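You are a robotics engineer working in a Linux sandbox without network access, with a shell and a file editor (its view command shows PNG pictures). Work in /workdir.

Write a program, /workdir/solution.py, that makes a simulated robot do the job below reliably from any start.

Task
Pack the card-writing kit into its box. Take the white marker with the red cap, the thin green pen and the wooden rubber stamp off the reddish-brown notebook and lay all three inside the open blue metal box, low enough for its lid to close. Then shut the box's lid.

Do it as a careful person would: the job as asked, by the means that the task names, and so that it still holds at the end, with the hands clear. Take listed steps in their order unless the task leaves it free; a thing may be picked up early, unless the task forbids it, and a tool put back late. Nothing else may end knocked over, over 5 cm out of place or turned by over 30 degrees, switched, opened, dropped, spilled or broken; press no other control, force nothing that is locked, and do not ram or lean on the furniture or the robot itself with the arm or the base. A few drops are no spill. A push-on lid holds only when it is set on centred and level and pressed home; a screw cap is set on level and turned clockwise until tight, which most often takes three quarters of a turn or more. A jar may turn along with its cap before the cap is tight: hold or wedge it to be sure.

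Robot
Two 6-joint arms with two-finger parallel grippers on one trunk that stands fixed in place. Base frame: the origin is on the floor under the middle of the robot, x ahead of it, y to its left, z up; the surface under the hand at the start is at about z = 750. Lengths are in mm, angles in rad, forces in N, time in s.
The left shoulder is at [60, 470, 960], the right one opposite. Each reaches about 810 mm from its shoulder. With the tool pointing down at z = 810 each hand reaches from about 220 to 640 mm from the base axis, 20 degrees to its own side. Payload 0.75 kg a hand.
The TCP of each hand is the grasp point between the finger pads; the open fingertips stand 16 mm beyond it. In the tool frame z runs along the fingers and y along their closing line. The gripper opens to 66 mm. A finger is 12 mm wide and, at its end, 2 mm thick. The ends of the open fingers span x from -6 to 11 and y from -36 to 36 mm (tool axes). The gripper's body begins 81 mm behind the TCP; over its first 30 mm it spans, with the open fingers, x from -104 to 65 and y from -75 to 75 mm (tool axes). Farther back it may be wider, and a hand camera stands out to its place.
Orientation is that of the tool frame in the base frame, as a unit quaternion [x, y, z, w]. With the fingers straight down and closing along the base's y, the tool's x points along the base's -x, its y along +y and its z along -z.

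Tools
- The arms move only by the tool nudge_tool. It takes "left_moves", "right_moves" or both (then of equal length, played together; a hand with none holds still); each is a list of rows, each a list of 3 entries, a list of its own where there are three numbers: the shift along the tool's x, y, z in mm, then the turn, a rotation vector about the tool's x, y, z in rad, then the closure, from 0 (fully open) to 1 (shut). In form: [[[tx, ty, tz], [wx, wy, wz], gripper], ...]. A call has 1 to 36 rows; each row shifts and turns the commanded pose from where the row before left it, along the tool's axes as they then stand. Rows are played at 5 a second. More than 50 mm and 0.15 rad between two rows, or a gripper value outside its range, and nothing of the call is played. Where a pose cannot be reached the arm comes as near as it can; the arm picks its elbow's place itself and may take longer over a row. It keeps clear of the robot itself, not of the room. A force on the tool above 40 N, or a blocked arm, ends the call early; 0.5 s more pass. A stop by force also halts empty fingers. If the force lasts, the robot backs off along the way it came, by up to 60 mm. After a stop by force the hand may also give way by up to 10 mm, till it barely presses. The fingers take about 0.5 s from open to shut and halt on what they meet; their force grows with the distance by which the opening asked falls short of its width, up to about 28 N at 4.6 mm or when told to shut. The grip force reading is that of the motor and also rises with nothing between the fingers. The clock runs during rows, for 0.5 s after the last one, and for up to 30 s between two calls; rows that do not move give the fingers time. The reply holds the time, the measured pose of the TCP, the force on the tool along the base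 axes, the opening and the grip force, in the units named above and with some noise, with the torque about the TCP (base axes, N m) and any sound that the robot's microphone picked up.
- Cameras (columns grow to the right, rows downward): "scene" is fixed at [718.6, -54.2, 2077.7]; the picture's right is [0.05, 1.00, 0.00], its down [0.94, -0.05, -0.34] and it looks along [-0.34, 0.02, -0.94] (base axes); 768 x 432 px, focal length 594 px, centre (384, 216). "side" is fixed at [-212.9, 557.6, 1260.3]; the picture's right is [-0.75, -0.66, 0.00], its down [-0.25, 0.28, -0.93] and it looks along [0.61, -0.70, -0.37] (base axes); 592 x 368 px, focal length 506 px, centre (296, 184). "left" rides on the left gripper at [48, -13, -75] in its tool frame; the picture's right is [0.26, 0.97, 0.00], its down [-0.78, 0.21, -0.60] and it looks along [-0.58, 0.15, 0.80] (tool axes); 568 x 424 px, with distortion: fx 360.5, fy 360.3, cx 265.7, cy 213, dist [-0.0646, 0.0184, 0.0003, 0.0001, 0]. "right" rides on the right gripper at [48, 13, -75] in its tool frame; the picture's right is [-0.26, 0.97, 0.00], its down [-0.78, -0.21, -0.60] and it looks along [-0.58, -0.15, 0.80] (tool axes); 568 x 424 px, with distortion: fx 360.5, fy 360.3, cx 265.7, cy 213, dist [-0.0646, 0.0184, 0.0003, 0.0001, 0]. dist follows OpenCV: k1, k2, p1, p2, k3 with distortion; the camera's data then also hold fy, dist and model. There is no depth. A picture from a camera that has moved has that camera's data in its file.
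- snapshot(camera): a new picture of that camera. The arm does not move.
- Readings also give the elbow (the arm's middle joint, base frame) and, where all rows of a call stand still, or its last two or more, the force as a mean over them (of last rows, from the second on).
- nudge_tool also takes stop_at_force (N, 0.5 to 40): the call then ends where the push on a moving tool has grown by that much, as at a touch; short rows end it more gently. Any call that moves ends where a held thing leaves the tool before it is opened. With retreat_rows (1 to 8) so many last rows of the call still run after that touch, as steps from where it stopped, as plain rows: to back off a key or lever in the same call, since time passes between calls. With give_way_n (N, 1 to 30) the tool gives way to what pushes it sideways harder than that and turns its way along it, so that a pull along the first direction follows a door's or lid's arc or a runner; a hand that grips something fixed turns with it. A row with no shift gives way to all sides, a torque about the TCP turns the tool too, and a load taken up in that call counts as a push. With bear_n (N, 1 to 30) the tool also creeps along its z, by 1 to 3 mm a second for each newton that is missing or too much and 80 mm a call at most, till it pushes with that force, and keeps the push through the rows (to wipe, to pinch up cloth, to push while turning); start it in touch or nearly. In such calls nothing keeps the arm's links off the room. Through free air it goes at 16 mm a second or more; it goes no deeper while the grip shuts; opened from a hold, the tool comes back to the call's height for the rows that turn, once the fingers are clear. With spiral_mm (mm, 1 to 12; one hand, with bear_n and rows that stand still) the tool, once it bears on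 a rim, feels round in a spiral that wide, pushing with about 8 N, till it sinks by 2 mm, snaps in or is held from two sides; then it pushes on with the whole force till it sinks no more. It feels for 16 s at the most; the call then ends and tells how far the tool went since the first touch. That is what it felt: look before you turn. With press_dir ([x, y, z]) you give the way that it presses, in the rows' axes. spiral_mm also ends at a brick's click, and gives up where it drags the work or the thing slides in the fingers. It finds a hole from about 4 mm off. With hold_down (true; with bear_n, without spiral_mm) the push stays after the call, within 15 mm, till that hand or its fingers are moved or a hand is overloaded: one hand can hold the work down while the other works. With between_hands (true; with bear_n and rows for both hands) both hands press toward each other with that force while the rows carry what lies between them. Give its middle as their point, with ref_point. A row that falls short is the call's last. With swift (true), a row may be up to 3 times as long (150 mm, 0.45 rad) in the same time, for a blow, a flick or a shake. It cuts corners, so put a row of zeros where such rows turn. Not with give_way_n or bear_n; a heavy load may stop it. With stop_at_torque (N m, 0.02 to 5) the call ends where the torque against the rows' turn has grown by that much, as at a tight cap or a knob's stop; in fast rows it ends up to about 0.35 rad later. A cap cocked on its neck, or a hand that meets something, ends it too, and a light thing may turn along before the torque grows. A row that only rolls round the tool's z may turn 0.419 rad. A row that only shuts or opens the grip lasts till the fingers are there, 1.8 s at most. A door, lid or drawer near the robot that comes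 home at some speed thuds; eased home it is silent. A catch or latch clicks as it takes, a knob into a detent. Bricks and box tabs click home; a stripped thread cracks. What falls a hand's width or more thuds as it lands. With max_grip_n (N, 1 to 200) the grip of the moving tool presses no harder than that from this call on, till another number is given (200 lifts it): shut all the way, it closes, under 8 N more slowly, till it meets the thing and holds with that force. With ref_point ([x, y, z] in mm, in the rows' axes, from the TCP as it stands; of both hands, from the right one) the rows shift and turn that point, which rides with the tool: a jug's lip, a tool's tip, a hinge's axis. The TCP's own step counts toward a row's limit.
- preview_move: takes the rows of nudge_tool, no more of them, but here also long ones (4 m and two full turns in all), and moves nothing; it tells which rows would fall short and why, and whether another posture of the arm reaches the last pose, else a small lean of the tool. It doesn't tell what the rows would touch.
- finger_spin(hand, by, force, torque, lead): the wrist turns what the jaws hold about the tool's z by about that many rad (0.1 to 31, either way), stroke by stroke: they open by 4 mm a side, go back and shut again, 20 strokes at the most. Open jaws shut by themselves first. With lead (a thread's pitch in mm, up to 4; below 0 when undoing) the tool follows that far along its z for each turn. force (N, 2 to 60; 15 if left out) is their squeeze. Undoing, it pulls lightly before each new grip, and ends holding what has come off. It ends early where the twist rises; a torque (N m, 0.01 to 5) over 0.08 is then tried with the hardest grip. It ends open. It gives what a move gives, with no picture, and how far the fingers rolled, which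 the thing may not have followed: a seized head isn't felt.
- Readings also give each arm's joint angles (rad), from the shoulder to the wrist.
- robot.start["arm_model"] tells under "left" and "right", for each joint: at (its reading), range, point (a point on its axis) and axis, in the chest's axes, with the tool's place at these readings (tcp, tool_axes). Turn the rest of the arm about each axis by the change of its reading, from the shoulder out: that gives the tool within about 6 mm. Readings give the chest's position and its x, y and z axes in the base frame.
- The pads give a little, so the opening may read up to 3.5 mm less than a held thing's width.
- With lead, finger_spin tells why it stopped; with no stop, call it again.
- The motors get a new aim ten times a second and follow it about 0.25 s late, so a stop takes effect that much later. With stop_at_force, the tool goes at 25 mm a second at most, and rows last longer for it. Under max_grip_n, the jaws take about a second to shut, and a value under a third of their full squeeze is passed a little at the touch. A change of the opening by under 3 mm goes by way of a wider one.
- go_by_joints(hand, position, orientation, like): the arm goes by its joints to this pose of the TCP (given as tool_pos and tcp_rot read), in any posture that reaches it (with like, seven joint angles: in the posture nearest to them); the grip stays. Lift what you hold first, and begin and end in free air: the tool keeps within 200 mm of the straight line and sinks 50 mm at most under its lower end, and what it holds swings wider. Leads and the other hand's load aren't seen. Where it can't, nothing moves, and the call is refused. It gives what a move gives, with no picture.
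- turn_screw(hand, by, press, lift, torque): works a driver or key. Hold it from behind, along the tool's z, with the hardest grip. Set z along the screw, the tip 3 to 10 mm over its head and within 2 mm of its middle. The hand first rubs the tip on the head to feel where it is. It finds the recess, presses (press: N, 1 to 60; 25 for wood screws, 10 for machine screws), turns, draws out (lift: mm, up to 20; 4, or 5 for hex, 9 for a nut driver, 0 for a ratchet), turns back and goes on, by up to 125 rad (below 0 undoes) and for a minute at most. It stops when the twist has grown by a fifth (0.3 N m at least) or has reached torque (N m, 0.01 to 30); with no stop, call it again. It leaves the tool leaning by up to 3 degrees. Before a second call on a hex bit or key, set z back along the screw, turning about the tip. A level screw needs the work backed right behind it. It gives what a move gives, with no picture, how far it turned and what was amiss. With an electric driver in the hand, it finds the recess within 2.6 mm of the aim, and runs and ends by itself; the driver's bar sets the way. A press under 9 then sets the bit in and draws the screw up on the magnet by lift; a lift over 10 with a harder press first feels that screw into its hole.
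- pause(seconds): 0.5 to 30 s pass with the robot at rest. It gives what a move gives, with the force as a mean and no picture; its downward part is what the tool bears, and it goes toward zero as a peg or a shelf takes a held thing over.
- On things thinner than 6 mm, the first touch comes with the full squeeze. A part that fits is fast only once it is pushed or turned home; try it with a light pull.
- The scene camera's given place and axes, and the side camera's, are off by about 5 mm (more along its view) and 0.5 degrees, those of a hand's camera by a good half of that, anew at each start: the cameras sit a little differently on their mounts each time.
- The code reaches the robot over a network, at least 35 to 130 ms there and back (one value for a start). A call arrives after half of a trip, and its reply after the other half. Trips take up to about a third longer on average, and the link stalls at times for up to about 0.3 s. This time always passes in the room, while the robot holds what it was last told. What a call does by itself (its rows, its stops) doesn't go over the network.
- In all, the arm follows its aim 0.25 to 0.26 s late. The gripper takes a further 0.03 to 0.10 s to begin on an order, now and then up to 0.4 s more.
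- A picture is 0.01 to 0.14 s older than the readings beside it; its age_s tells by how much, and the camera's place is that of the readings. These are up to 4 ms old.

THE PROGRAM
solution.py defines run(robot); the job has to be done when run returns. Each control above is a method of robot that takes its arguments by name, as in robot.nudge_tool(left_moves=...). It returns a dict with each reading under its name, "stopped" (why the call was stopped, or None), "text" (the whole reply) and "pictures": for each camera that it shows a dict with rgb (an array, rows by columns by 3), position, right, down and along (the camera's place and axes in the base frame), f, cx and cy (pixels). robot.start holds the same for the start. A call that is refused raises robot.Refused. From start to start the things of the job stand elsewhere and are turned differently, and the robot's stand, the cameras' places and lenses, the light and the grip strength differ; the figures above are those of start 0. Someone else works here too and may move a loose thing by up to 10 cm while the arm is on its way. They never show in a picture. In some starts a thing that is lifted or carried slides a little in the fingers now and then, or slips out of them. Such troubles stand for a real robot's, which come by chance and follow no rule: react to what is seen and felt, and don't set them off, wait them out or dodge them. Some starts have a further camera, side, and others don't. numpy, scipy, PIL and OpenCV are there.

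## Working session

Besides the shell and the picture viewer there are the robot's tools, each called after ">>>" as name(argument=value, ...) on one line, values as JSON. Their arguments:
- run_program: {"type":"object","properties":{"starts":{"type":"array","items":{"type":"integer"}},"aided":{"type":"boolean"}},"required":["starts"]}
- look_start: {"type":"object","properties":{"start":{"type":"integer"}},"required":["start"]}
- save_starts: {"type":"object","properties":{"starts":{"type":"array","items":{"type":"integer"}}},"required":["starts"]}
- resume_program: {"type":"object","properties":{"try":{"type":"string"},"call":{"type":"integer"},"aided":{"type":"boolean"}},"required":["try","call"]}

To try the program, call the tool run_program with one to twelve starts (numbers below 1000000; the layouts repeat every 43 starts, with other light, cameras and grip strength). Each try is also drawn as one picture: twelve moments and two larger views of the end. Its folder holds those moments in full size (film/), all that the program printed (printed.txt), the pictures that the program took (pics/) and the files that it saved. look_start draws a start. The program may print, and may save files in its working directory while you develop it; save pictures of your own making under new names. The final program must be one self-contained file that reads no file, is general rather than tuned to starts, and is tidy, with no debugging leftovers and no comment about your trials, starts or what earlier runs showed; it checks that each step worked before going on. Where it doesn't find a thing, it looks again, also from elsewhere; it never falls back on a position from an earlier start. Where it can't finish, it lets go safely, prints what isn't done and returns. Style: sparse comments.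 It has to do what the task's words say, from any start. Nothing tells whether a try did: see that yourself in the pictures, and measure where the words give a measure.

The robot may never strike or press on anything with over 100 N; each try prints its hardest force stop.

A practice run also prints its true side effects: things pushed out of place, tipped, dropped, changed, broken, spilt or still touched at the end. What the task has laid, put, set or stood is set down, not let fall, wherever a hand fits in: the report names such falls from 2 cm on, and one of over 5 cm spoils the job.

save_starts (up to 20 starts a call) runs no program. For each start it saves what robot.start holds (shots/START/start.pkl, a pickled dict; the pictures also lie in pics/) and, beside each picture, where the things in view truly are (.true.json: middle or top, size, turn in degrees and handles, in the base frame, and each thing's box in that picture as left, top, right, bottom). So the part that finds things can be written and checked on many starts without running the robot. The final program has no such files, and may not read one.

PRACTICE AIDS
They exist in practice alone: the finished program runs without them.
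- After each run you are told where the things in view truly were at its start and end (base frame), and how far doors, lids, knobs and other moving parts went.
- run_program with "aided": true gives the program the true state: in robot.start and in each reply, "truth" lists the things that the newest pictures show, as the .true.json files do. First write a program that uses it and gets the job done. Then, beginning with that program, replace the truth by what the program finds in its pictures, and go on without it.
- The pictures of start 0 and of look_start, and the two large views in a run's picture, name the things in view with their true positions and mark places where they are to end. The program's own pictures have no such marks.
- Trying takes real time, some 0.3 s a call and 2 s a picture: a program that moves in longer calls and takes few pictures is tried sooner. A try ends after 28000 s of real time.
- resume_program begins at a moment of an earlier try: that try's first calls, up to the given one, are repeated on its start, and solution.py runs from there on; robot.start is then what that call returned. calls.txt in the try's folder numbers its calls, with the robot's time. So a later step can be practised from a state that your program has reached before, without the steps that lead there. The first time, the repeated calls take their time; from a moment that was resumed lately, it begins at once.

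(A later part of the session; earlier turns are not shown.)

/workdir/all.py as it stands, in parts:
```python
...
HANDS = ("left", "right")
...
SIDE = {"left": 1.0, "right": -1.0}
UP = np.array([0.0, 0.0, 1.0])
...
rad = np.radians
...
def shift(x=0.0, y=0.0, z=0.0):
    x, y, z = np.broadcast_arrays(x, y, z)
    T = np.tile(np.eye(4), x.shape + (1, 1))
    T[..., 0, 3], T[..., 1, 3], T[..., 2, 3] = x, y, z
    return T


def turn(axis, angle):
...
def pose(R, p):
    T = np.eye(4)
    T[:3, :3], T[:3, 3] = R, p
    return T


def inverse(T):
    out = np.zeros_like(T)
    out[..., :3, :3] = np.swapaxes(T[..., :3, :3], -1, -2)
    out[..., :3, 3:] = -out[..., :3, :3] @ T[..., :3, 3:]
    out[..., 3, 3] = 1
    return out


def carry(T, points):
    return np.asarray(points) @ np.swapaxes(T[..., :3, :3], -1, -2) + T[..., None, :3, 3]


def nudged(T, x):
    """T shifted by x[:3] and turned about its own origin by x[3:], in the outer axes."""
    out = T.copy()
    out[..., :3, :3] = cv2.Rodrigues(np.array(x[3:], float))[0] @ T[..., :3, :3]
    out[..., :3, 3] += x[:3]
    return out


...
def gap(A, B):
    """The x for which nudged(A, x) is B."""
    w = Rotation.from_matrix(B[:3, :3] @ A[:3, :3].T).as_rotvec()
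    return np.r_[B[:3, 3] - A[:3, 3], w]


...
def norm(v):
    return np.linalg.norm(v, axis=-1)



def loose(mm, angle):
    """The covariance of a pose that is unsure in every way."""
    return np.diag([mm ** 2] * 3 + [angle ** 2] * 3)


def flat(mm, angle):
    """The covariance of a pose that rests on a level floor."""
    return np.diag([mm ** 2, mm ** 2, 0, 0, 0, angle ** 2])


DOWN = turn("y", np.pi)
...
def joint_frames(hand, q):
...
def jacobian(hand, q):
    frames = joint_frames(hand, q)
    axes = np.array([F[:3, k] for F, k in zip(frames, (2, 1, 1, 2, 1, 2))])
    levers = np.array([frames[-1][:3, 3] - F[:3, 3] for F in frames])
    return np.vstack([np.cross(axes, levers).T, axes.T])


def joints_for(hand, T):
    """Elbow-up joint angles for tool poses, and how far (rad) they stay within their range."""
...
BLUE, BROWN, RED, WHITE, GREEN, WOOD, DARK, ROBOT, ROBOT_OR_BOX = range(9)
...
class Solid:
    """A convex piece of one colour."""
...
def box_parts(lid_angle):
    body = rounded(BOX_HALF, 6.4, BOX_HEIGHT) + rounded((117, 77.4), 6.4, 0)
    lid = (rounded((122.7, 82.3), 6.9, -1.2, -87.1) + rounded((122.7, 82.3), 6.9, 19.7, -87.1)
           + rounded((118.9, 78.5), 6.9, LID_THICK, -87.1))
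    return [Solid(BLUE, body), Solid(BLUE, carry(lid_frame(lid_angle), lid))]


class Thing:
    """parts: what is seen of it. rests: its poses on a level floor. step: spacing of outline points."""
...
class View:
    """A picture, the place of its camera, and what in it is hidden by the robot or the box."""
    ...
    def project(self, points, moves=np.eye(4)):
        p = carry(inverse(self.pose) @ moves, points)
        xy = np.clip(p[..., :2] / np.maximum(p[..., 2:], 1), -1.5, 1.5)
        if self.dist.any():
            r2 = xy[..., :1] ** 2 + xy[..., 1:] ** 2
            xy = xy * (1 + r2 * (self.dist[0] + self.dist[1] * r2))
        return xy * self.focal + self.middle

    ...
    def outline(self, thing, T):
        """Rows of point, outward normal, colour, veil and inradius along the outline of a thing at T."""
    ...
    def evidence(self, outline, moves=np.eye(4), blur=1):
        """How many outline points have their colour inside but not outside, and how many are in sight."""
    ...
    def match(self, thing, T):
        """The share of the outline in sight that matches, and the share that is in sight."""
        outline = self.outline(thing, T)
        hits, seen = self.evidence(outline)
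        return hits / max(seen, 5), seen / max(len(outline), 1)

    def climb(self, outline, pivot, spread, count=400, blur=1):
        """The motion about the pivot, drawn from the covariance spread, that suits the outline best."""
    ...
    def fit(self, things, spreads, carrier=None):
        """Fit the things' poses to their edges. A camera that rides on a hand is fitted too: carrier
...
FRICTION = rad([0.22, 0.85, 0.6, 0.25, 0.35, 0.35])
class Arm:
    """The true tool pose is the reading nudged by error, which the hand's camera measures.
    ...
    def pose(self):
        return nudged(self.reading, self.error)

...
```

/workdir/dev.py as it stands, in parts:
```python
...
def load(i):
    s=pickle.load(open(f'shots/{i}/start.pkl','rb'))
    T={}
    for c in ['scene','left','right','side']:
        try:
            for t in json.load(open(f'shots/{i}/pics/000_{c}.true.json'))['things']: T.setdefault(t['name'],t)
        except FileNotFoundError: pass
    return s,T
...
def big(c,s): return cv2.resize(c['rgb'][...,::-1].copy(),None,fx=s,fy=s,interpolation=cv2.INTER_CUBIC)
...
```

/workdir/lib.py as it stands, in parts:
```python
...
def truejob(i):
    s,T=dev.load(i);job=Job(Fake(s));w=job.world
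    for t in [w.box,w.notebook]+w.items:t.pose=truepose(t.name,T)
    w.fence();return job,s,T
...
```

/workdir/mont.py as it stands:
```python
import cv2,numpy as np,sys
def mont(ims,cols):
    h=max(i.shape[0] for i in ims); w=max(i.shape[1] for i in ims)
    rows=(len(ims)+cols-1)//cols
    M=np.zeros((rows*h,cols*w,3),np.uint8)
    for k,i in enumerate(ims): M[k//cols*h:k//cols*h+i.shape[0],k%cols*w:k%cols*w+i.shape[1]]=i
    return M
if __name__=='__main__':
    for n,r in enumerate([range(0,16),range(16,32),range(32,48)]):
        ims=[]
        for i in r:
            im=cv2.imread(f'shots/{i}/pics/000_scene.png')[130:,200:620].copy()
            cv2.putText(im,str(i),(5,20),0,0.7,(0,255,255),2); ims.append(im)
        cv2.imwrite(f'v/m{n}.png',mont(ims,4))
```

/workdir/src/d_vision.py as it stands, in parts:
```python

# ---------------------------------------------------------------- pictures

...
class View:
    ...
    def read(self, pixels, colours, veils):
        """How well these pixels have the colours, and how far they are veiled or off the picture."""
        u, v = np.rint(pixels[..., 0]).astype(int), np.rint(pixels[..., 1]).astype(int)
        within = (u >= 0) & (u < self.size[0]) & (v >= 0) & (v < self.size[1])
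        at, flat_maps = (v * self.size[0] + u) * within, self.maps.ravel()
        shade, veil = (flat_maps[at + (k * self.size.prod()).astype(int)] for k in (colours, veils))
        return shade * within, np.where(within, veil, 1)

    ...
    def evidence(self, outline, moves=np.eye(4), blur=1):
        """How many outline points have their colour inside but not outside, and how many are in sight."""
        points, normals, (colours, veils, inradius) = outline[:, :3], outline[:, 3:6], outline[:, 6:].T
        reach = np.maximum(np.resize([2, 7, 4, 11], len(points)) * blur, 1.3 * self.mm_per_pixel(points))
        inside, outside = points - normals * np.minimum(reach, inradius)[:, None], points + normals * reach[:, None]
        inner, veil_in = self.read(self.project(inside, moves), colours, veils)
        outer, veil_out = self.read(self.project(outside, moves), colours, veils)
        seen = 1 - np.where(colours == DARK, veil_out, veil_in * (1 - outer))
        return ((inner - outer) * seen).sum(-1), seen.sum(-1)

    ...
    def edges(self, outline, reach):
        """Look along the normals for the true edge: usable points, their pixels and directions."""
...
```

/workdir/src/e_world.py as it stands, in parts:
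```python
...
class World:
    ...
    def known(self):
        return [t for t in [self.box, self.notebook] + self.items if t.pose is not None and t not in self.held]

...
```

```bash
cd /workdir; cat > w2.py <<'E'
from lib import *
out={}
for i in (3,9,22,27):
    data,servo=pickle.load(open(f'runs/010_start{i}/data.pkl','rb'))
    job,s,T=truejob(i);w=job.world;rows=[];ims=[]
    for d in data:
        v=View(d['pic'],w.box)
        # carry the estimate from the run's world into the true world
        est=nudged(d['reading'],d['error']); C=w.notebook.pose@inverse(d['notebook']) if abs(gap(w.notebook.pose,d['notebook'])[5])<1 else w.notebook.pose@turn('z',np.pi)@inverse(d['notebook'])
        est=C@est; v.pose=est@d['mount']
        things=w.known();keep=[t.pose for t in things]
        o=np.concatenate([v.outline(t,t.pose) for t in things])
        back=inverse(v.climb(o,est[:3,3],loose(5,rad(1.2)),1500,2));v.pose=back@v.pose
        use=[t for t in things if v.match(t,t.pose)[0]>0.4]
        P,S=v.fit(use,[flat(.3,rad(.25))]*len(use),(back@est,est,loose(30,rad(10))))
        for t,p in zip(things,keep):t.pose=p
        hits,seen=v.evidence(o)
        rows.append(dict(hand=d['hand'],q=d['q'],reading=d['reading'],true=P,S=S,lead=d['lead'],share=hits/seen,run=d['error']))
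        if i==9: print(d['hand'][0],np.degrees(d['q']).round(),'%.2f'%(hits/seen),np.r_[gap(d['reading'],P)[:3],np.degrees(gap(d['reading'],P)[3:])],np.sqrt(np.diag(S))*[1,1,1,57,57,57])
    out[i]=rows
pickle.dump(out,open('cal.pkl','wb'))
E
timeout 500 python3 w2.py
```

```text
l [-52.  -4. 120. -19.  36.  91.] 0.94 [ -5.7 -10.2   0.9  -0.   -4.5  -1.5] [1.5 1.3 3.4 0.4 0.4 0.2]
l [-46.  14. 102. -67.  40. -49.] 0.93 [-16.4  -8.4 -13.3   3.2  -4.6  -0.2] [2.3 2.3 1.8 0.6 0.7 0.2]
l [-38.  24.  78.  -5.  79. 106.] 0.91 [-4.3 -7.2  0.2  2.3 -6.1 -0.3] [1.4 0.9 1.5 0.3 0.4 0.2]
l [-36.  21.  98. -70.  49.  60.] 0.91 [-13.9  -7.1 -12.1   4.4  -3.   -1. ] [3.1 1.5 4.2 0.7 0.4 0.5]
l [-49.  15.  88. -12.  67.  49.] 0.92 [-2.3 -9.9 -2.6  1.  -5.2 -0.3] [1.5 0.8 1.6 0.3 0.3 0.2]
l [-40. -10. 128. -34.  44.  51.] 0.86 [-4.9 -6.6 -4.4  2.1 -4.5 -1.1] [0.9 0.7 0.9 0.1 0.2 0.1]
l [-31.   8. 120. -62.  64.  35.] 0.88 [-12.4  -1.7 -16.8   4.5  -3.1  -1.7] [0.7 0.7 0.9 0.2 0.2 0.1]
l [-54.  33.  56. -11.  78. -48.] 0.89 [-12.9 -21.9 -14.8   3.3  -8.7   2. ] [3.2 2.3 2.7 0.5 0.9 0.3]
l [-44.  40.  50.  -5.  93. 103.] 0.93 [-4.4 -8.1 -3.8  1.2 -5.9  1. ] [1.6 1.1 1.2 0.3 0.5 0.2]
l [-23.  13. 111. -56.  56.  78.] 0.90 [-11.7  -3.2 -10.9   4.8  -2.8  -1.2] [1.1 0.7 1.5 0.2 0.3 0.1]
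l [-27.  -6. 121. -45.  58.  74.] 0.87 [-6.2 -2.9 -9.4  3.8 -3.5 -0.4] [1.1 0.7 1.  0.2 0.2 0.1]
l [-58.  -2. 110.   5.  46. 133.] 0.92 [ -4.2 -13.2   2.7  -1.1  -4.4  -1.5] [2.5 2.1 1.5 0.5 0.6 0.1]
l [-48.  20.  90. -20.  62.  52.] 0.94 [-3.4 -8.5 -6.7  0.7 -5.1 -0.8] [1.6 1.3 1.7 0.5 0.4 0.2]
l [-31.  10. 107. -29.  52.  83.] 0.89 [-6.5 -6.2 -2.7  3.4 -4.6 -0.9] [1.  0.7 0.9 0.2 0.3 0.1]
l [-52.  -4. 124. -39.  30.  84.] 0.95 [ -5.5 -11.    2.6   1.4  -4.1  -1.6] [2.5 2.4 4.8 0.6 0.5 0.4]
l [-61.  30.  60.  10. 105.  42.] 0.92 [ -3.7 -14.5  -2.3   0.   -6.8  -0.2] [1.8 2.1 1.1 0.5 0.5 0.1]
r [ 49.  28.  70.  -2.  84. -24.] 0.85 [-1.5 -3.   0.7  1.4  1.   2.9] [2.5 0.8 1.4 0.3 0.6 0.2]
r [ 47.   6. 120.   9.  36. -29.] 0.73 [ 2.1 -0.9  0.3  0.6  0.1  2.8] [1.1 1.3 2.1 0.3 0.4 0.2]
r [65. 42. 46.  4. 82. 89.] 0.95 [-6.   1.9  4.1  1.2  0.1  2.8] [1.2 1.2 1.1 0.3 0.3 0.2]
r [ 32.  -2. 131.  76.  43. -39.] 0.77 [ 0.4 -0.6  5.2  0.5 -1.6  1.5] [1.8 1.1 2.9 0.3 0.5 0.2]
r [  33.    5.  104.   25.   43. -116.] 0.80 [ 4.7  0.3 -1.   0.2 -0.7  2.1] [1.9 1.  1.8 0.3 0.3 0.2]
r [ 53.  34.  54.   7.  84. 131.] 0.93 [2.3 5.1 0.7 0.9 1.1 2.8] [4.2 3.1 1.7 0.8 1.  0.3]
r [ 63.  24.  74. -13.  83. -55.] 0.92 [-0.5 -3.2  1.2  0.8  1.4  2.4] [2.1 1.5 1.7 0.5 0.5 0.2]
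r [ 48.  22. 101.  75.  32.  85.] 0.89 [ 1.1  2.   4.7  1.3 -2.2  0.9] [1.7 1.4 1.1 0.4 0.5 0.3]
r [46. 36. 50. 10. 86. 96.] 0.98 [-8.8 -1.9  1.1  2.4 -1.6  3. ] [4.2 3.1 1.4 0.7 1.  0.2]
r [ 42.  20. 101.  39.  57. -24.] 0.78 [ 0.8 -0.6  1.2  2.2 -0.8  2.6] [0.8 0.6 1.3 0.3 0.3 0.1]
r [ 45.  17.  83.  19.  79. -85.] 0.83 [ 1.2 -0.6  2.4  1.6 -0.2  2.6] [2.5 1.8 1.9 0.4 0.4 0.3]
r [  41.   25.   80.   19.   79. -104.] 0.79 [ 2.5  0.5 -0.8  2.1  0.3  2.6] [1.3 0.8 1.4 0.3 0.3 0.2]
r [ 39.  -0. 124.  34.  40. -66.] 0.80 [ 3.4 -1.   0.4  0.8 -0.5  2.5] [1.2 0.9 1.6 0.3 0.2 0.2]
r [ 50.  16. 120.  95.  30.  -0.] 0.85 [-0.6  1.8  2.7  1.5 -1.9  1.2] [0.9 1.  0.9 0.3 0.3 0.2]
r [ 32.   4. 116.  67.  49. 110.] 0.88 [ 4.   2.3  4.3  1.  -2.   0.9] [1.7 1.2 1.8 0.4 0.4 0.1]
r [ 48.  19. 104.  54.  36.  42.] 0.91 [-2.7  0.7  2.2  2.  -1.9  1.6] [1.3 1.3 1.2 0.4 0.4 0.2]
```

```bash
cd /workdir; cat > w3.py <<'E'
from lib import *
np.set_printoptions(precision=2)
cal=pickle.load(open('cal.pkl','rb'))
def grav(hand,q):
    F=joint_frames(hand,q);J=[]
    ax=np.array([f[:3,k] for f,k in zip(F,(2,1,1,2,1,2))])
    coms=[(1,carry(F[1],[(0,0,150)])[0],1.0),(2,carry(F[2],[(0,0,150)])[0],1.0),(5,carry(F[5],[(0,0,-130)])[0],1.0)]
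    t=np.zeros(6)
    for last,p,m in coms:
        for j in range(last+1): t[j]+=ax[j]@np.cross(p-F[j][:3,3],-UP*m)/300
    return t
def toolH(T):
    R=T[:3,:3];return block_diag(R,R)
def H(r,kinds):
    J=jacobian(r['hand'],r['q']);T=r['reading'];cols=[]
    for k in kinds:
        if k=='j':cols.append(J*rad(2.5))
        if k=='t':cols.append(toolH(T)*np.r_[[3]*3,[rad(.4)]*3])
        if k=='T':cols.append(toolH(T)*np.r_[[10]*3,[rad(3)]*3])
        if k=='c':cols.append(np.diag(np.r_[[10]*3,[rad(3)]*3]))
        if k=='g':cols.append(J*grav(r['hand'],r['q'])*rad(1))
        if k=='b':cols.append(J*np.clip(r['lead']/FRICTION,-1,1)*rad(.4))
        if k=='s':cols.append(J*(r['q']-[-.8*SIDE[r['hand']],.25,1.7,0,1.1,0])*rad(1))
    return np.hstack(cols)
N=loose(1,rad(.2))
for kinds in ['c','j','jt','jT','jtc','jtg','jtb','jts','jtgb','jtgbs','jTcgbs']:
    res=[];X=[]
    for i,rows in cal.items():
        for hand in HANDS:
            R=[r for r in rows if r['hand']==hand and r['share']>.65]
            Hs=[H(r,kinds) for r in R];y=[gap(r['reading'],r['true']) for r in R];W=[np.linalg.inv(r['S']+N) for r in R]
            A=np.eye(Hs[0].shape[1])+sum(h.T@w@h for h,w in zip(Hs,W));b=sum(h.T@w@v for h,w,v in zip(Hs,W,y))
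            X.append((i,hand,np.linalg.solve(A,b)))
            for h,w,v in zip(Hs,W,y):
                x=np.linalg.solve(A-h.T@w@h,b-h.T@w@v);e=v-h@x;res.append(np.r_[e[:3],np.degrees(e[3:]),e@w@e])
    res=np.array(res);print('%-7s'%kinds,np.sqrt((res[:,:6]**2).mean(0)),'chi2 med %.1f mean %.1f'%(np.median(res[:,6]),res[:,6].mean()))
    if kinds in('jtgb',):
        for i,h,x in X:print('   ',i,h[0],(x[:6]*2.5).round(1),(x[6:9]*3).round(1),(x[9:12]*.4).round(1),x[12:18].round(1),(x[18:]*.4).round(1))
E
python3 w3.py
```

```text
c       [4.62 3.37 4.36 1.01 0.96 0.86] chi2 med 28.5 mean 62.3
j       [3.45 2.96 3.06 0.71 0.71 0.4 ] chi2 med 11.7 mean 14.8
jt      [2.41 2.56 2.91 0.74 0.64 0.35] chi2 med 4.8 mean 7.7
jT      [2.42 2.59 2.92 0.74 0.64 0.35] chi2 med 4.8 mean 7.8
jtc     [2.32 2.4  2.79 0.7  0.6  0.33] chi2 med 3.2 mean 5.8
jtg     [2.38 2.59 2.79 0.73 0.63 0.34] chi2 med 4.4 mean 7.2
jtb     [2.42 2.55 2.92 0.74 0.64 0.36] chi2 med 5.2 mean 8.2
jts     [2.31 2.54 2.85 0.75 0.62 0.34] chi2 med 4.8 mean 7.1
jtgb    [2.39 2.61 2.74 0.73 0.64 0.34] chi2 med 5.1 mean 7.6
    3 l [-1.2 -0.3  0.8  2.8 -0.9 -0.3] [-2.4 -0.6  4.1] [-0.1 -0.2 -0. ] [ 0.   0.  -0.1 -0.3  0.1  0. ] [-0.1 -0.   0.   0.   0.1 -0. ]
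    3 r [-0.5 -0.3  0.4  1.3 -0.2  1. ] [ 2.2 -0.2 -0.2] [-0.3  0.1  0. ] [ 0.   0.1 -0.  -0.2  0.3  0. ] [ 0.   0.   0.   0.  -0.1  0. ]
    9 l [-2.6 -1.8  0.6  4.9 -3.3 -2.7] [-1.9 -0.9  4.6] [ 0.  -0.2 -0.1] [0.  0.3 0.3 2.2 1.  0. ] [-0.1  0.   0.1  0.   0.1 -0.2]
    9 r [-0.2  0.5 -0.5  1.1  0.2 -3.1] [ 3.3 -1.4  0.2] [-0.4  0.  -0.1] [ 0.  -0.2  0.1  0.6 -1.  -0. ] [ 0.   0.   0.   0.  -0.   0.1]
    22 l [ 0.1 -0.3  0.1 -0.1  0.3 -0.1] [ 5.7 -2.2 -6.1] [ 0.1 -0.  -0. ] [ 0.  -0.   0.1 -0.3  0.3 -0. ] [-0.1  0.1  0.1  0.1  0.1  0.1]
    22 r [-1.6 -1.5  1.   4.9 -1.4  0.2] [-1.  -1.2 -1. ] [-0.2  0.2  0. ] [0.  0.2 0.3 0.5 0.2 0. ] [-0.   0.  -0.   0.1 -0.1 -0. ]
    27 l [ 0.8  1.2 -0.2 -1.2  1.6 -1.1] [ 4.  -2.6 -2.9] [-0.2 -0.2 -0. ] [ 0.  -0.3 -0.3 -0.5 -0.5  0. ] [-0.1  0.  -0.  -0.1 -0.1 -0. ]
    27 r [ 0.3 -1.2  0.4 -0.5 -1.1 -0.6] [-2.  -2.   2.1] [ 0.1 -0.2 -0. ] [ 0.   0.3  0.2 -0.3  0.3  0. ] [ 0.1 -0.1  0.   0.  -0.   0.1]
jtgbs   [2.31 2.59 2.78 0.74 0.64 0.34] chi2 med 5.0 mean 7.5
jTcgbs  [2.3  2.43 2.73 0.72 0.62 0.34] chi2 med 3.7 mean 6.2
```

```bash
cd /workdir; cat > w4.py <<'E'
from lib import *
ims=[]
for i,hand in ((3,'left'),(22,'left'),(9,'right'),(27,'right')):
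    data,_=pickle.load(open(f'runs/010_start{i}/data.pkl','rb'))
    D=[d for d in data if d['hand']==hand]
    st=np.array([d['pic']['rgb'] for d in D]).astype(np.float32)
    m=np.percentile(st,80,axis=0);m=255*(m/255)**.6
    v=View(D[0]['pic'],None);v.pose=D[0]['mount']
    im=cv2.resize(m[...,::-1].astype(np.uint8),None,fx=1.5,fy=1.5,interpolation=cv2.INTER_CUBIC)
    for P in [(x,s*y,16) for x in(-6,6) for y in (33,35) for s in(1,-1)]+[(0,0,0)]:
        u=(v.project(np.array([P],float))[0]+.5)*1.5-.5;cv2.circle(im,tuple(int(a) for a in u),2,(0,0,255),-1)
    ims.append(im);print(D[0]['mount'][:3,3],v.focal,v.middle)
cv2.imwrite('v/a.png',mont(ims,2))
E
python3 w4.py
```

```text
[ 48.1 -13.1 -75.5] [360.5 360.3] [265.2 212.5]
[ 46.4 -12.  -73.2] [360.5 360.3] [265.2 212.5]
[ 48.7  13.9 -73.8] [360.5 360.3] [265.2 212.5]
[ 48.3  12.1 -74.1] [360.5 360.3] [265.2 212.5]
```

View /workdir/v/a.png

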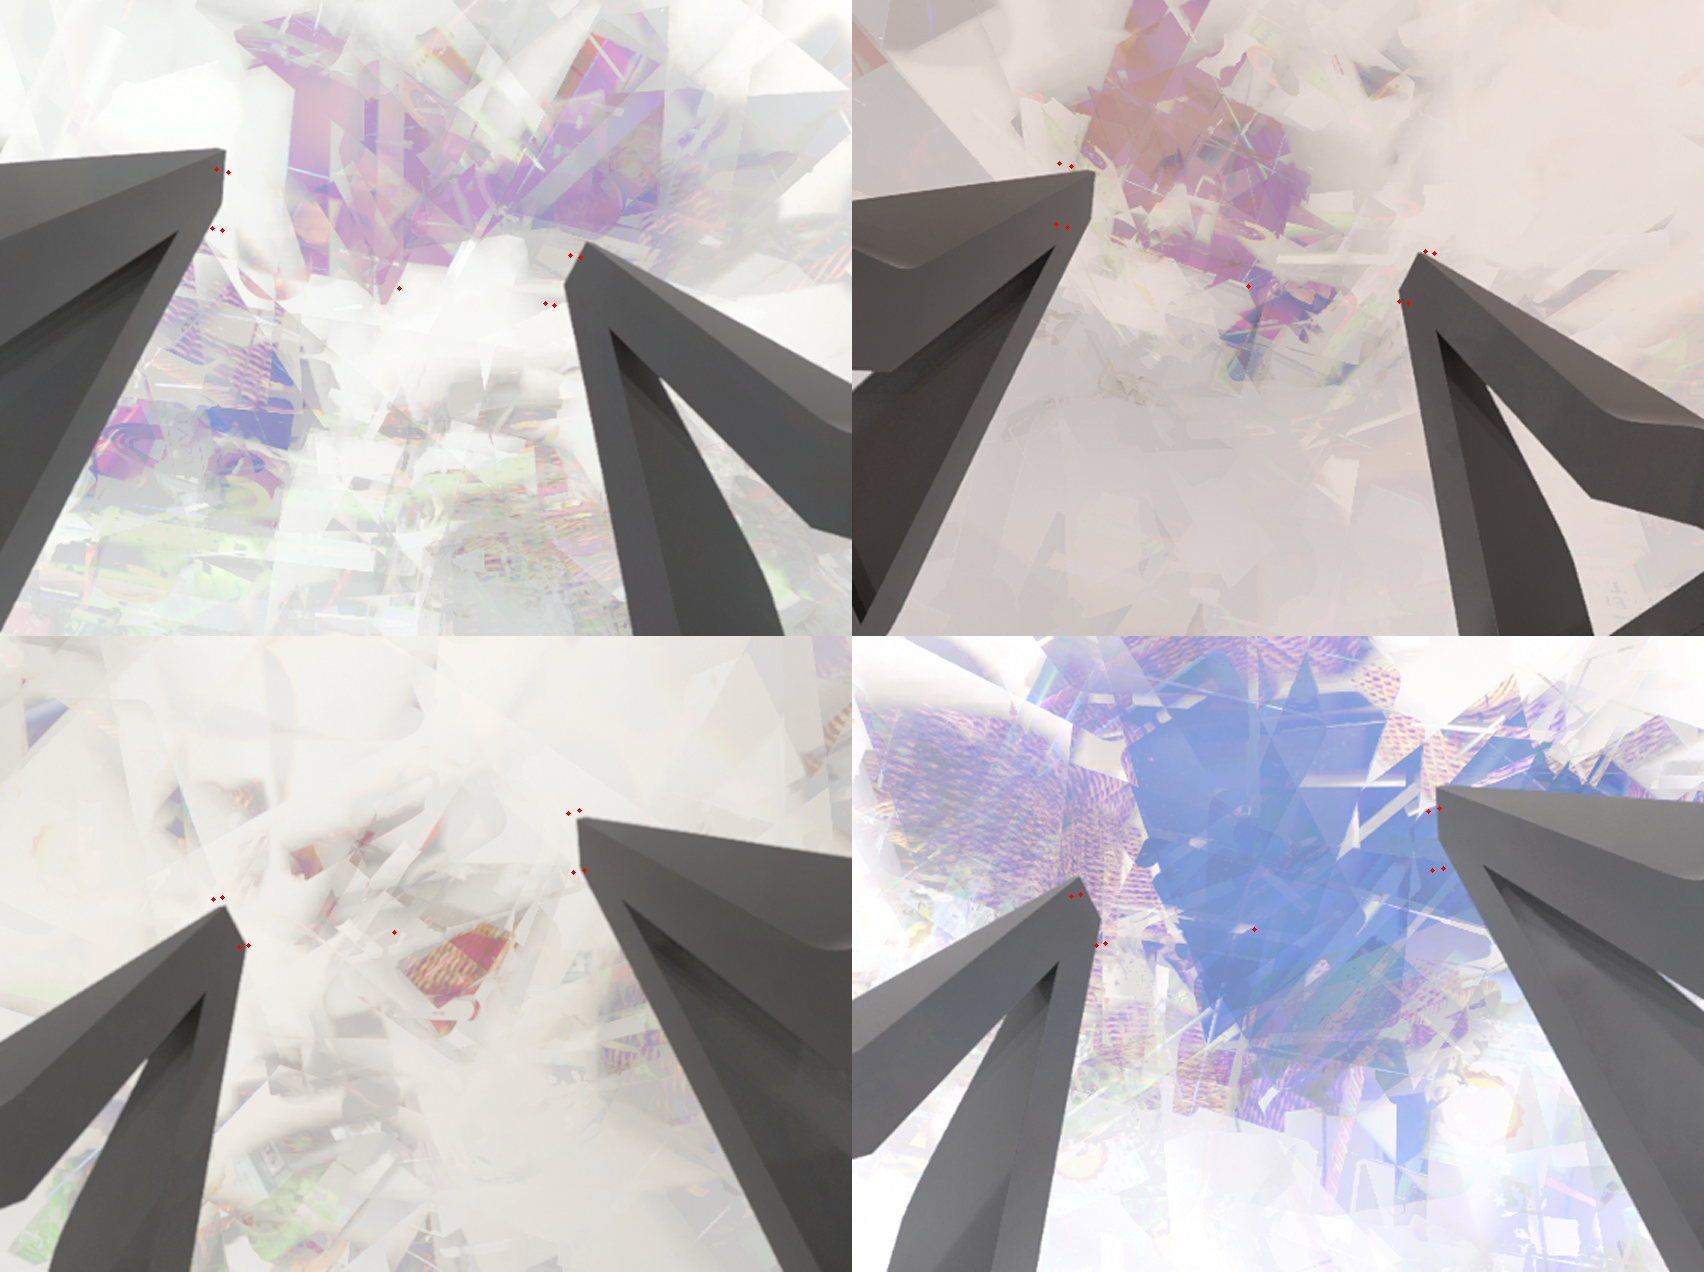

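```bash
cd /workdir; python3 - <<'E'
s=open('src/d_vision.py').read()
s=s.replace("np.where(colours == DARK, veil_out","np.where(colours >= DARK, veil_out")
open('src/d_vision.py','w').write(s)
E
cat > w5.py <<'E'
from lib import *
from scipy.optimize import least_squares
np.set_printoptions(precision=2)
def fingers(p):
    x0,x1,t,X0,X1,B=p
    parts=[Solid(ROBOT,[(x,s*(33+y),z) for z,xs,ys in((16,(x0,x1),(0,t)),(-25,(X0,X1),(0,B))) for x in xs for y in ys]) for s in(1,-1)]
    th=Thing('fingers',parts,1.5,[]);th.pose=np.eye(4);return th
box=Thing('b',box_parts(0),8,[])
V=[]
for i in range(60):
    s,T=dev.load(i)
    for h in HANDS:
        v=View(s['pictures'][h],box);v.pose=Arm(h,s).mount;v.rgb=v.rgb.astype(np.float32);V.append(v)
    if i==39:break
def one(v,p):
    th=fingers(p);T=v.climb(v.outline(th,th.pose),np.zeros(3),loose(3,rad(.3)),400);th.pose=T
    v.fit([th],[loose(3,rad(.3))]);return th
p=np.array([-5.5,5.5,1,-12,13,15.])
def lines(p):
    x0,x1,t,X0,X1,B=p
    return [np.array(l,float) for s in(1,-1) for l in ([(x1,s*(33+t),16),(X1,s*(33+B),-25)],[(x0,s*33,16),(X0,s*33,-25)],[(x0,s*33,16),(x1,s*33,16)])]
for it in range(3):
    obs=[];X=[];M=[]
    for v in V:
        th=one(v,p);m=v.match(th,th.pose);M.append(m)
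        P,px,ac=v.edges(v.outline(th,th.pose),4);L=carry(inverse(th.pose),P)
        d=np.array([norm(np.cross(L-l[0],(l[1]-l[0])/norm(l[1]-l[0]))) for l in lines(p)])
        ok=d.min(0)<.01
        if ok.sum()<50:continue
        obs.append((v,px[ok],d.argmin(0)[ok]));X.append(gap(np.eye(4),th.pose))
    X=np.array(X);print(len(obs),'mean',X.mean(0)[:3],np.degrees(X.mean(0)[3:]),'sd',X.std(0)[:3],np.percentile(np.array(M)[:,0],[5,50]))
    obs=obs[:70];n=len(obs)
    rays=[cv2.undistortPoints(((px-v.middle)/v.focal)[:,None],np.eye(3),v.dist)[:,0] for v,px,k in obs]
    def res(z):
        out=[];Ls=np.array(lines(z[:6]))
        for j,(v,px,k) in enumerate(obs):
            x=z[6+6*j:12+6*j];C=inverse(v.pose)@nudged(np.eye(4),x);E=carry(C,Ls.reshape(-1,3)).reshape(-1,2,3);nn=np.cross(E[:,0],E[:,1]);nn/=norm(nn[:,:2])[:,None]
            e=(np.c_[rays[j],np.ones(len(k))]*nn[k]).sum(1)*360
            out+=[.4*e/np.sqrt(1+e*e/2),x/np.r_[[2.5]*3,[rad(.3)]*3]]
        return np.concatenate(out+[(z[:6]-[-5.5,5.5,1,-12,13,15])/[2,2,1,5,5,5]])
    from scipy.sparse import lil_matrix
    z0=np.r_[p,X[:n].ravel()];S=lil_matrix((len(res(z0)),len(z0)));S[:,:6]=1;a=0
    for j,(v,px,k) in enumerate(obs):S[a:a+len(k)+6,6+6*j:12+6*j]=1;a+=len(k)+6
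    r=least_squares(res,z0,jac_sparsity=S,x_scale='jac',max_nfev=40);p=r.x[:6];print(p,np.sqrt((r.fun**2).mean())/.4)
for i in (3,9,22,27):
    data,_=pickle.load(open(f'runs/010_start{i}/data.pkl','rb'))
    for h in HANDS:
        X=[]
        for d in [d for d in data if d['hand']==h][:8]:
            v=View(d['pic'],box);v.pose=d['mount'];th=one(v,p);X.append(np.r_[inverse(th.pose)[:3,3],v.match(th,th.pose)])
        print(i,h,np.median(X,0),np.std(X,0))
E
timeout 550 python3 w5.py
```

```text
80 mean [ 3.46  0.44 -0.45] [-0.01 -0.19 -0.05] sd [2.14 1.69 2.7 ] [0.95 0.97]
[ -1.9    8.14   0.52 -10.32  16.93  16.64] 0.6385852313894083
80 mean [ 0.18  0.4  -0.74] [-0.05 -0.03  0.01] sd [2.19 1.74 2.79] [0.95 0.97]
[ -1.91   8.12   0.53 -10.34  16.87  16.85] 0.644103395795558
80 mean [ 0.3   0.41 -1.01] [-0.02 -0.03  0.02] sd [2.25 1.71 2.74] [0.95 0.97]
[ -1.89   8.14   0.52 -10.33  16.93  16.68] 0.6466700531950904
3 left [-3.03  0.5   2.71  0.96  0.39] [0.7  0.52 1.84 0.01 0.07]
3 right [ 1.76 -0.09 -0.15  0.95  0.5 ] [0.11 0.19 0.3  0.03 0.07]
9 left [-1.44  0.29 -0.41  0.95  0.45] [0.35 0.4  1.16 0.01 0.08]
9 right [ 2.1  -1.2   2.41  0.96  0.56] [0.12 0.12 0.25 0.02 0.05]
22 left [ 5.05 -1.88 -6.04  0.95  0.47] [1.19 1.38 3.16 0.02 0.12]
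22 right [-1.72 -1.42 -0.08  0.96  0.47] [0.53 0.36 1.61 0.04 0.12]
27 left [ 2.6  -2.19 -1.62  0.95  0.55] [0.07 0.07 0.19 0.05 0.08]
27 right [-1.78 -2.34  1.22  0.93  0.27] [0.95 0.86 2.5  0.07 0.08]
```

```bash
cd /workdir; cat > w6.py <<'E'
from lib import *
np.set_printoptions(precision=2)
for i in (3,9,22,27):
    data,servo=pickle.load(open(f'runs/010_start{i}/data.pkl','rb'))
    for h in HANDS:
        R=[s for s in servo if s[0]==h];L=[];G=[];D=[]
        for _,a0,aims,q,F,T,ja in R:
            lead=aims[-1]-q;tau=jacobian(h,q).T@np.r_[np.array(F),1000*np.array(T)]/1000
            L.append(np.degrees(lead));G.append(tau);k=max(0,len(aims)-4);D.append(np.degrees(aims[-1]-(aims[k] if k else a0)))
        L,G,D=map(np.array,(L,G,D))
        sl=(L*G).sum(0)/(G*G).sum(0)
        sg=np.sign(D);big=abs(D)>.5
        print(i,h[0],'slope',sl,'res',(L-sl*G).std(0),'| +',np.array([np.median(L[big[:,j]&(sg[:,j]>0),j]) for j in range(6)]),'-',np.array([np.median(L[big[:,j]&(sg[:,j]<0),j]) for j in range(6)]),'max',abs(L).max(0))
E
python3 w6.py 2>/dev/null; grep follow runs/010_start27/log.txt | sed -n 3,30p | cut -c1-190
```

```text
3 l slope [-0.04  0.03 -0.08 -0.08  0.03 -3.04] res [0.22 1.04 0.39 0.28 0.36 0.4 ] | + [ 0.17  0.9   0.45 -0.09  0.1   0.32] - [-0.06 -1.17 -0.44 -0.23 -0.41 -0.31] max [0.83 1.69 1.22 0.68 0.85 1.09]
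3 r slope [-0.06 -0.18 -0.09 -0.09  0.03 -2.52] res [0.18 1.02 0.28 0.42 0.27 0.33] | + [0.21 1.15 0.2  0.15 0.04 0.33] - [-0.08 -1.1  -0.53 -0.09 -0.19 -0.07] max [0.45 1.72 1.11 1.56 0.69 0.94]
9 l slope [-0.02 -0.1  -0.04 -0.08  0.01 -1.18] res [0.22 0.89 0.39 0.31 0.31 0.33] | + [ 0.23  0.78  0.28 -0.09 -0.01  0.33] - [-0.01 -0.8  -0.11 -0.14 -0.2  -0.01] max [0.64 1.8  1.   0.66 0.78 0.92]
9 r slope [-0.01 -0.03 -0.07 -0.    0.02 -1.64] res [0.24 0.91 0.46 0.4  0.34 0.44] | + [ 0.14  0.93  0.41 -0.02  0.13  0.07] - [-0.03 -0.85 -0.54 -0.01 -0.38 -0.24] max [0.56 1.53 1.19 0.98 0.73 1.03]
22 l slope [-0.01 -0.09 -0.08 -0.02 -0.02 -1.87] res [0.14 0.89 0.27 0.22 0.31 0.31] | + [0.08 0.85 0.28 0.12 0.03 0.29] - [-0.12 -0.7  -0.34 -0.09 -0.03 -0.22] max [0.35 1.56 0.97 0.61 0.66 0.89]
22 r slope [-0.01  0.1  -0.03  0.11 -0.02 -1.17] res [0.18 1.04 0.54 0.34 0.41 0.37] | + [0.06 0.78 0.27 0.08 0.16 0.29] - [-0.14 -0.91 -0.15 -0.01 -0.42 -0.22] max [0.64 1.77 1.71 0.86 1.14 1.2 ]
27 l slope [-0.08 -0.35 -0.02 -0.09 -0.03 -2.93] res [0.18 0.99 1.07 0.23 0.56 0.34] | + [-0.01  0.78  0.46 -0.    0.19 -0.02] - [-0.08 -1.05 -0.18  0.03 -0.21 -0.12] max [0.47 4.04 5.67 0.68 2.78 0.96]
27 r slope [-0.   -0.26 -0.11 -0.15  0.02 -0.47] res [0.19 0.86 0.23 0.39 0.29 0.43] | + [0.07 0.77 0.46 0.33 0.28 0.04] - [-0.17 -1.   -0.55 -0.34 -0.41  0.03] max [0.37 1.63 0.84 0.74 0.61 1.05]
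 17.4 c6    follow l (294 182 972) tilt29 yaw31 miss [ 1.9 -1.1 -1.4 -0.1  0.1  0.2] dq [ 0.1  0.5 -0.3 -0.2 -0.1  0. ] w 66.1 F [-10.5, 7.5, -1.3]
 18.8 c7    follow l (294 187 970) tilt29 yaw31 miss [ 0.2  2.3 -3.2  0.1  0.2 -0.3] dq [ 0.3  0.2  0.4 -0.1 -0.   0.7] w 66.1 F [11.6, -9.1, -1.2]
 20.1 c8    follow l (298 190 975) tilt29 yaw31 miss [ 0.7  0.9  1.4 -0.   0.2  0.1] dq [ 0.3 -0.  -0.2 -0.1  0.5  0. ] w 66.1 F [-1.0, -1.0, -8.5]
 21.5 c9    follow l (294 187 972) tilt29 yaw31 miss [-0.4  2.  -1.1  0.3  0.2 -0.2] dq [0.2 0.  0.2 0.2 0.3 0.2] w 66.1 F [11.5, -6.8, 1.9]
 29.6 c11    follow l (295 164 930) tilt1 yaw-76 miss [ 0.3 -2.5  2.5 -0.4 -0.5  0.1] dq [-0.3 -0.2 -0.3  0.3 -0.1 -0.5] w 66.1 F [-7.9, 11.4, 0.9]
 37.3 c13    follow l (373 176 988) tilt45 yaw20 miss [-0.4  0.7 -2.9  0.1  0.7  0.5] dq [ 0.1  0.2  0.3 -0.2 -0.1 -0.3] w 66.1 F [0.0, 0.3, 6.6]
 43.5 c15    follow l (366 190 932) tilt45 yaw65 miss [ 0.6 -2.8  1.2 -0.2  0.1  0.4] dq [-0.4  0.1 -0.3 -0.3 -0.3 -0.5] w 66.1 F [-7.4, 4.8, 3.0]
 53.0 c17    follow l (288 194 955) tilt0 yaw-87 miss [-0.   0.1 -3.   0.3  0.1 -0.4] dq [-0.1  0.3  0.2  0.1 -0.2  0.3] w 66.1 F [8.9, -12.2, 1.0]
 54.3 c18    follow l (283 193 956) tilt0 yaw-87 miss [-1.  -0.  -0.1  0.1 -0.1 -0. ] dq [-0.2 -0.1  0.1  0.1 -0.  -0.2] w 66.1 F [6.7, -9.2, -2.5]
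 55.9 c19    follow l (291 187 959) tilt0 yaw-87 miss [ 0.2 -2.   2.6 -0.2 -0.2  0.1] dq [-0.2 -0.1 -0.4  0.1  0.2 -0.3] w 66.1 F [-8.5, 9.9, -3.5]
 57.2 c20    follow l (290 181 961) tilt0 yaw-87 miss [ 0.2 -1.7  3.  -0.  -0.   0.4] dq [-0.1  0.1 -0.7 -0.   0.7 -0.5] w 66.1 F [-7.3, 11.4, -3.7]
 67.7 c23    follow l (303 176 994) tilt55 yaw177 miss [ 0.7  0.8  0.9 -0.3  0.2  0.4] dq [ 0.2 -0.1  0.1 -0.3  0.1 -0.1] w 66.1 F [10.5, -6.0, -3.2]
 72.3 c25    follow l (397 197 1001) tilt20 yaw103 miss [ 0.9  0.   1.9 -0.1 -0.1 -0.1] dq [ 0.1 -0.  -0.3 -0.1  0.2  0.2] w 66.1 F [-12.0, 7.6, -4.6]
 79.6 c27    follow l (320 171 909) tilt55 yaw149 miss [-0.9 -1.3 -1.5  0.1 -0.5 -0.5] dq [-0.3  0.2 -0.  -0.1 -0.2  0.7] w 66.1 F [13.1, -4.8, -6.2]
 92.6 c30    follow l (439 197 985) tilt35 yaw-138 miss [-0.1 -1.1  0.6 -0.1  0.  -0.2] dq [-0.1  0.1 -0.2 -0.2  0.1  0.1] w 66.1 F [-10.0, 5.6, -0.6]
 94.2 c31    follow l (440 196 979) tilt35 yaw-138 miss [ 0.3 -0.1  1.7 -0.2 -0.2 -0.2] dq [ 0.1 -0.1 -0.1 -0.2  0.   0.4] w 66.1 F [1.2, -0.3, 6.1]
 95.5 c32    follow l (439 194 977) tilt36 yaw-138 miss [-0.5 -0.7 -0.3 -0.1 -0.1 -0.1] dq [-0.1 -0.   0.1 -0.2 -0.2  0.2] w 66.1 F [1.3, -0.6, 6.5]
 96.9 c33    follow l (440 189 979) tilt36 yaw-138 miss [-0.  -1.9  1.2 -0.   0.1 -0. ] dq [-0.2  0.1 -0.4  0.2  0.3 -0.4] w 66.1 F [-11.7, 7.7, -2.7]
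109.7 c36    follow l (373 181 951) tilt45 yaw122 miss [ 0.2  0.8 -0.6 -0.1  0.1  0.1] dq [ 0.2  0.   0.2 -0.3 -0.   0.3] w 66.1 F [-0.9, 0.6, 5.1]
122.4 c39    follow l (298 175 975) tilt0 yaw-144 miss [ 1.7 -1.8  2.   0.1 -0.4 -0. ] dq [-0.2  0.2 -0.7  0.4  0.3 -0.2] w 66.1 F [-6.0, 8.9, -2.9]
125.8 c41    follow l (288 189 983) tilt36 yaw-140 miss [ 1.   0.3  0.9 -0.3 -0.5 -0.3] dq [ 0.2 -0.2  0.1 -0.6 -0.3  1.1] w 66.1 F [7.4, -10.2, 1.1]
130.7 c43    follow l (286 176 907) tilt12 yaw-46 miss [ 1.6 -2.7  3.4 -0.2 -0.6  0.1] dq [-0.3 -0.1 -0.5  0.5  0.  -0.6] w 66.1 F [-6.6, 7.2, -0.7]
132.1 c44    follow l (292 171 909) tilt12 yaw-46 miss [ 2.8 -2.1  1.2  0.   0.1 -0. ] dq [ 0.2  0.5 -0.9 -0.   0.6  0.1] w 66.1 F [-8.7, 9.0, -2.5]
133.4 c45    follow l (290 170 906) tilt12 yaw-46 miss [ 1.6  0.5 -1.5  0.  -0.3 -0.1] dq [ 0.1  0.2  0.1  0.2 -0.4  0.2] w 66.1 F [9.9, -9.2, -0.5]
134.8 c46    follow l (283 168 900) tilt12 yaw-46 miss [ 0.1 -1.  -0.3 -0.2 -0.3  0. ] dq [-0.1 -0.   0.1  0.  -0.5 -0.1] w 66.1 F [6.0, -8.4, 0.1]
143.6 c48    follow l (355 180 995) tilt13 yaw173 miss [ 2.2 -1.2  2.6 -0.6 -0.1  0. ] dq [ 0.3  0.1 -0.6 -0.5  0.1  0.4] w 66.1 F [-11.1, 8.4, -4.5]
157.4 c51    follow l (323 18 888) tilt21 yaw82 miss [ 1.4 -0.5 -4.5  1.4  0.1  0.2] dq [-0.   3.2 -5.1  0.6  3.1  0.6] w 66.1 F [-1.5, 4.5, -5.3]
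167.3 c53    follow l (302 183 999) tilt21 yaw-96 miss [-0.4  4.2  3.4 -1.  -0.5 -0.1] dq [ 0.7 -1.3  1.  -0.7 -0.5  1.2] w 66.1 F [11.0, -10.4, 3.1]
```

```bash
cd /workdir; cat > w7.py <<'E'
from lib import *
np.set_printoptions(precision=2)
exec(open('w3.py').read().split("N=loose")[0].split("np.set_printoptions(precision=2)")[1])
t={(3,'left'):(-3,.5,2.7),(3,'right'):(1.8,-.1,-.15),(9,'left'):(-1.4,.3,-.4),(9,'right'):(2.1,-1.2,2.4),(22,'left'):(5,-1.9,-6),(22,'right'):(-1.7,-1.4,-.1),(27,'left'):(2.6,-2.2,-1.6),(27,'right'):(-1.8,-2.3,1.2)}
N=loose(1,rad(.2));S={}
for (i,h),tt in t.items():
    R=[r for r in cal[i] if r['hand']==h and r['share']>.65]
    for r in R: r['true']=r['true']@shift(*-np.array(tt))
    S[i,h]=R
    Hs=[np.c_[jacobian(h,r['q'])*rad(3),toolH(r['reading'])*np.r_[[1.]*3,[rad(.3)]*3],np.diag(np.r_[[1.]*3,[rad(.1)]*3])] for r in R];y=[gap(r['reading'],r['true']) for r in R];W=[np.linalg.inv(r['S']+N) for r in R]
    x=np.linalg.solve(np.eye(18)+sum(a.T@w@a for a,w in zip(Hs,W)),sum(a.T@w@v for a,w,v in zip(Hs,W,y)));d=x[:6]*rad(3)
    out=[]
    for P in ((270,100,1076),(380,100,800),(300,470,850),(400,0,900)):
        q=joints_for(h,shift(P[0],P[1]*SIDE[h],P[2])@DOWN)[0];out.append((jacobian(h,q)@d)[:3].round())
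    print(i,h[0],np.degrees(d).round(1),*out,'chi2',np.median([(v-a@x)@w@(v-a@x) for a,w,v in zip(Hs,W,y)]).round(1))
rng=np.random.default_rng(0)
def trial(sd,anchor,cs,n):
    E=[]
    for (i,h),R in S.items():
        P=np.diag(rad(sd)**2)
        if anchor:
            J=jacobian(h,joints_for(h,shift(380,100*SIDE[h],850)@DOWN)[0])[:3];P=P-P@J.T@np.linalg.solve(J@P@J.T+np.eye(3)*anchor**2,J@P)
        P=block_diag(P,np.diag(np.r_[cs,cs,3,rad(.4),rad(.4),rad(.6)]**2))
        for rep in range(20):
            c=np.r_[rng.normal(0,9,2),0,0,0,0];vert=[k for k,r in enumerate(R) if r['reading'][2,2]<-.92];use=rng.choice(vert,min(n,len(vert)),replace=False)
            Hs=[np.c_[jacobian(h,r['q']),np.eye(6)] for r in R];y=[gap(r['reading'],r['true'])+c for r in R]
            x=np.linalg.solve(np.linalg.inv(P)+sum(Hs[k].T@np.linalg.inv(R[k]['S']+N)@Hs[k] for k in use),sum(Hs[k].T@np.linalg.solve(R[k]['S']+N,y[k]) for k in use))
            E+=[np.r_[y[k]-Hs[k]@x,R[k]['reading'][2,2]<-.92] for k in range(len(R)) if k not in use and np.trace(R[k]['S'][:3,:3])<16]
    E=np.array(E);v=E[:,6]>0;f=lambda e:np.r_[np.sqrt((e[:,:3]**2).mean(0)),np.degrees(np.sqrt((e[:,3:6]**2).mean())),np.percentile(norm(e[:,:3]),97)]
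    return f(E[v]),f(E[~v])
for n in (1,3):
    print(n,'const',*trial(np.ones(6)*1e-3,0,30,n))
    for sd in ([1.3,1.1,.8,2.8,1.6,1.6],[2,2,2,3,3,3]):
        for a in (0,5): print(n,sd,a,*trial(np.array(sd),a,10,n))
E
python3 w7.py
```

```text
3 l [-1.  -0.3  0.6  2.7 -0.9 -0. ] [ 2. -0. -1.] [-0. -1. -0.] [-0.  2. -1.] [ 0. -2. -0.] chi2 3.8
3 r [-0.5 -0.2  0.4  1.3 -0.2  1.1] [-1. -0. -1.] [-1. -1. -1.] [-2.  1. -1.] [-0. -0. -1.] chi2 2.3
9 l [-2.4 -0.1 -0.1  5.  -2.9 -2.4] [ 5. -9.  1.] [  3. -12.   1.] [11.  2.  1.] [  1. -13.   1.] chi2 5.7
9 r [-0.  -0.3 -0.1  0.9 -0.  -2.9] [-3.  1.  3.] [-1.  3.  3.] [2. 2. 2.] [-2.  2.  4.] chi2 2.8
22 l [ 0.1 -0.4  0.2 -0.   0.1 -0.2] [-1.  2.  2.] [-0.  1.  2.] [-1.  0.  1.] [-0.  1.  3.] chi2 2.1
22 r [-1.5 -0.5  0.7  4.8 -1.3  0.3] [-4.  4.  0.] [-0.  2.  1.] [ 0.  6. -0.] [0. 3. 1.] chi2 1.6
27 l [ 0.7  0.2 -0.3 -1.   1.6 -1.5] [-1.  4.  0.] [-1.  5. -0.] [-4.  0.  0.] [-0.  6. -0.] chi2 6.4
27 r [ 0.2 -0.2  0.4 -0.3 -0.9 -0.8] [ 1.  2. -1.] [ 0.  1. -0.] [ 1. -0. -1.] [ 1.  2. -0.] chi2 2.1
1 const [ 4.91  3.97  3.23  1.21 13.38] [ 9.93  4.83  5.57  1.45 25.94]
1 [1.3, 1.1, 0.8, 2.8, 1.6, 1.6] 0 [2.59 2.77 2.64 0.67 9.43] [ 2.96  3.07  2.81  0.65 10.86]
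1 [1.3, 1.1, 0.8, 2.8, 1.6, 1.6] 5 [2.55 2.89 2.47 0.62 9.49] [2.43 2.9  2.27 0.59 9.9 ]
1 [2, 2, 2, 3, 3, 3] 0 [ 2.93  3.25  2.84  0.69 10.09] [ 3.04  3.44  2.94  0.72 11.8 ]
1 [2, 2, 2, 3, 3, 3] 5 [2.67 3.09 2.65 0.65 9.33] [ 2.82  3.17  2.72  0.63 11.05]
3 const [2.58 2.89 2.13 0.72 7.75] [ 7.28  3.72  5.06  1.26 21.03]
3 [1.3, 1.1, 0.8, 2.8, 1.6, 1.6] 0 [2.06 2.36 1.67 0.48 6.78] [1.89 2.18 1.63 0.51 6.93]
3 [1.3, 1.1, 0.8, 2.8, 1.6, 1.6] 5 [2.15 2.29 1.69 0.46 7.19] [1.91 2.11 1.62 0.49 7.05]
3 [2, 2, 2, 3, 3, 3] 0 [2.17 2.46 1.64 0.47 7.13] [1.89 2.22 1.69 0.53 7.28]
3 [2, 2, 2, 3, 3, 3] 5 [2.19 2.48 1.65 0.47 7.24] [2.   2.16 1.66 0.52 6.8 ]
```

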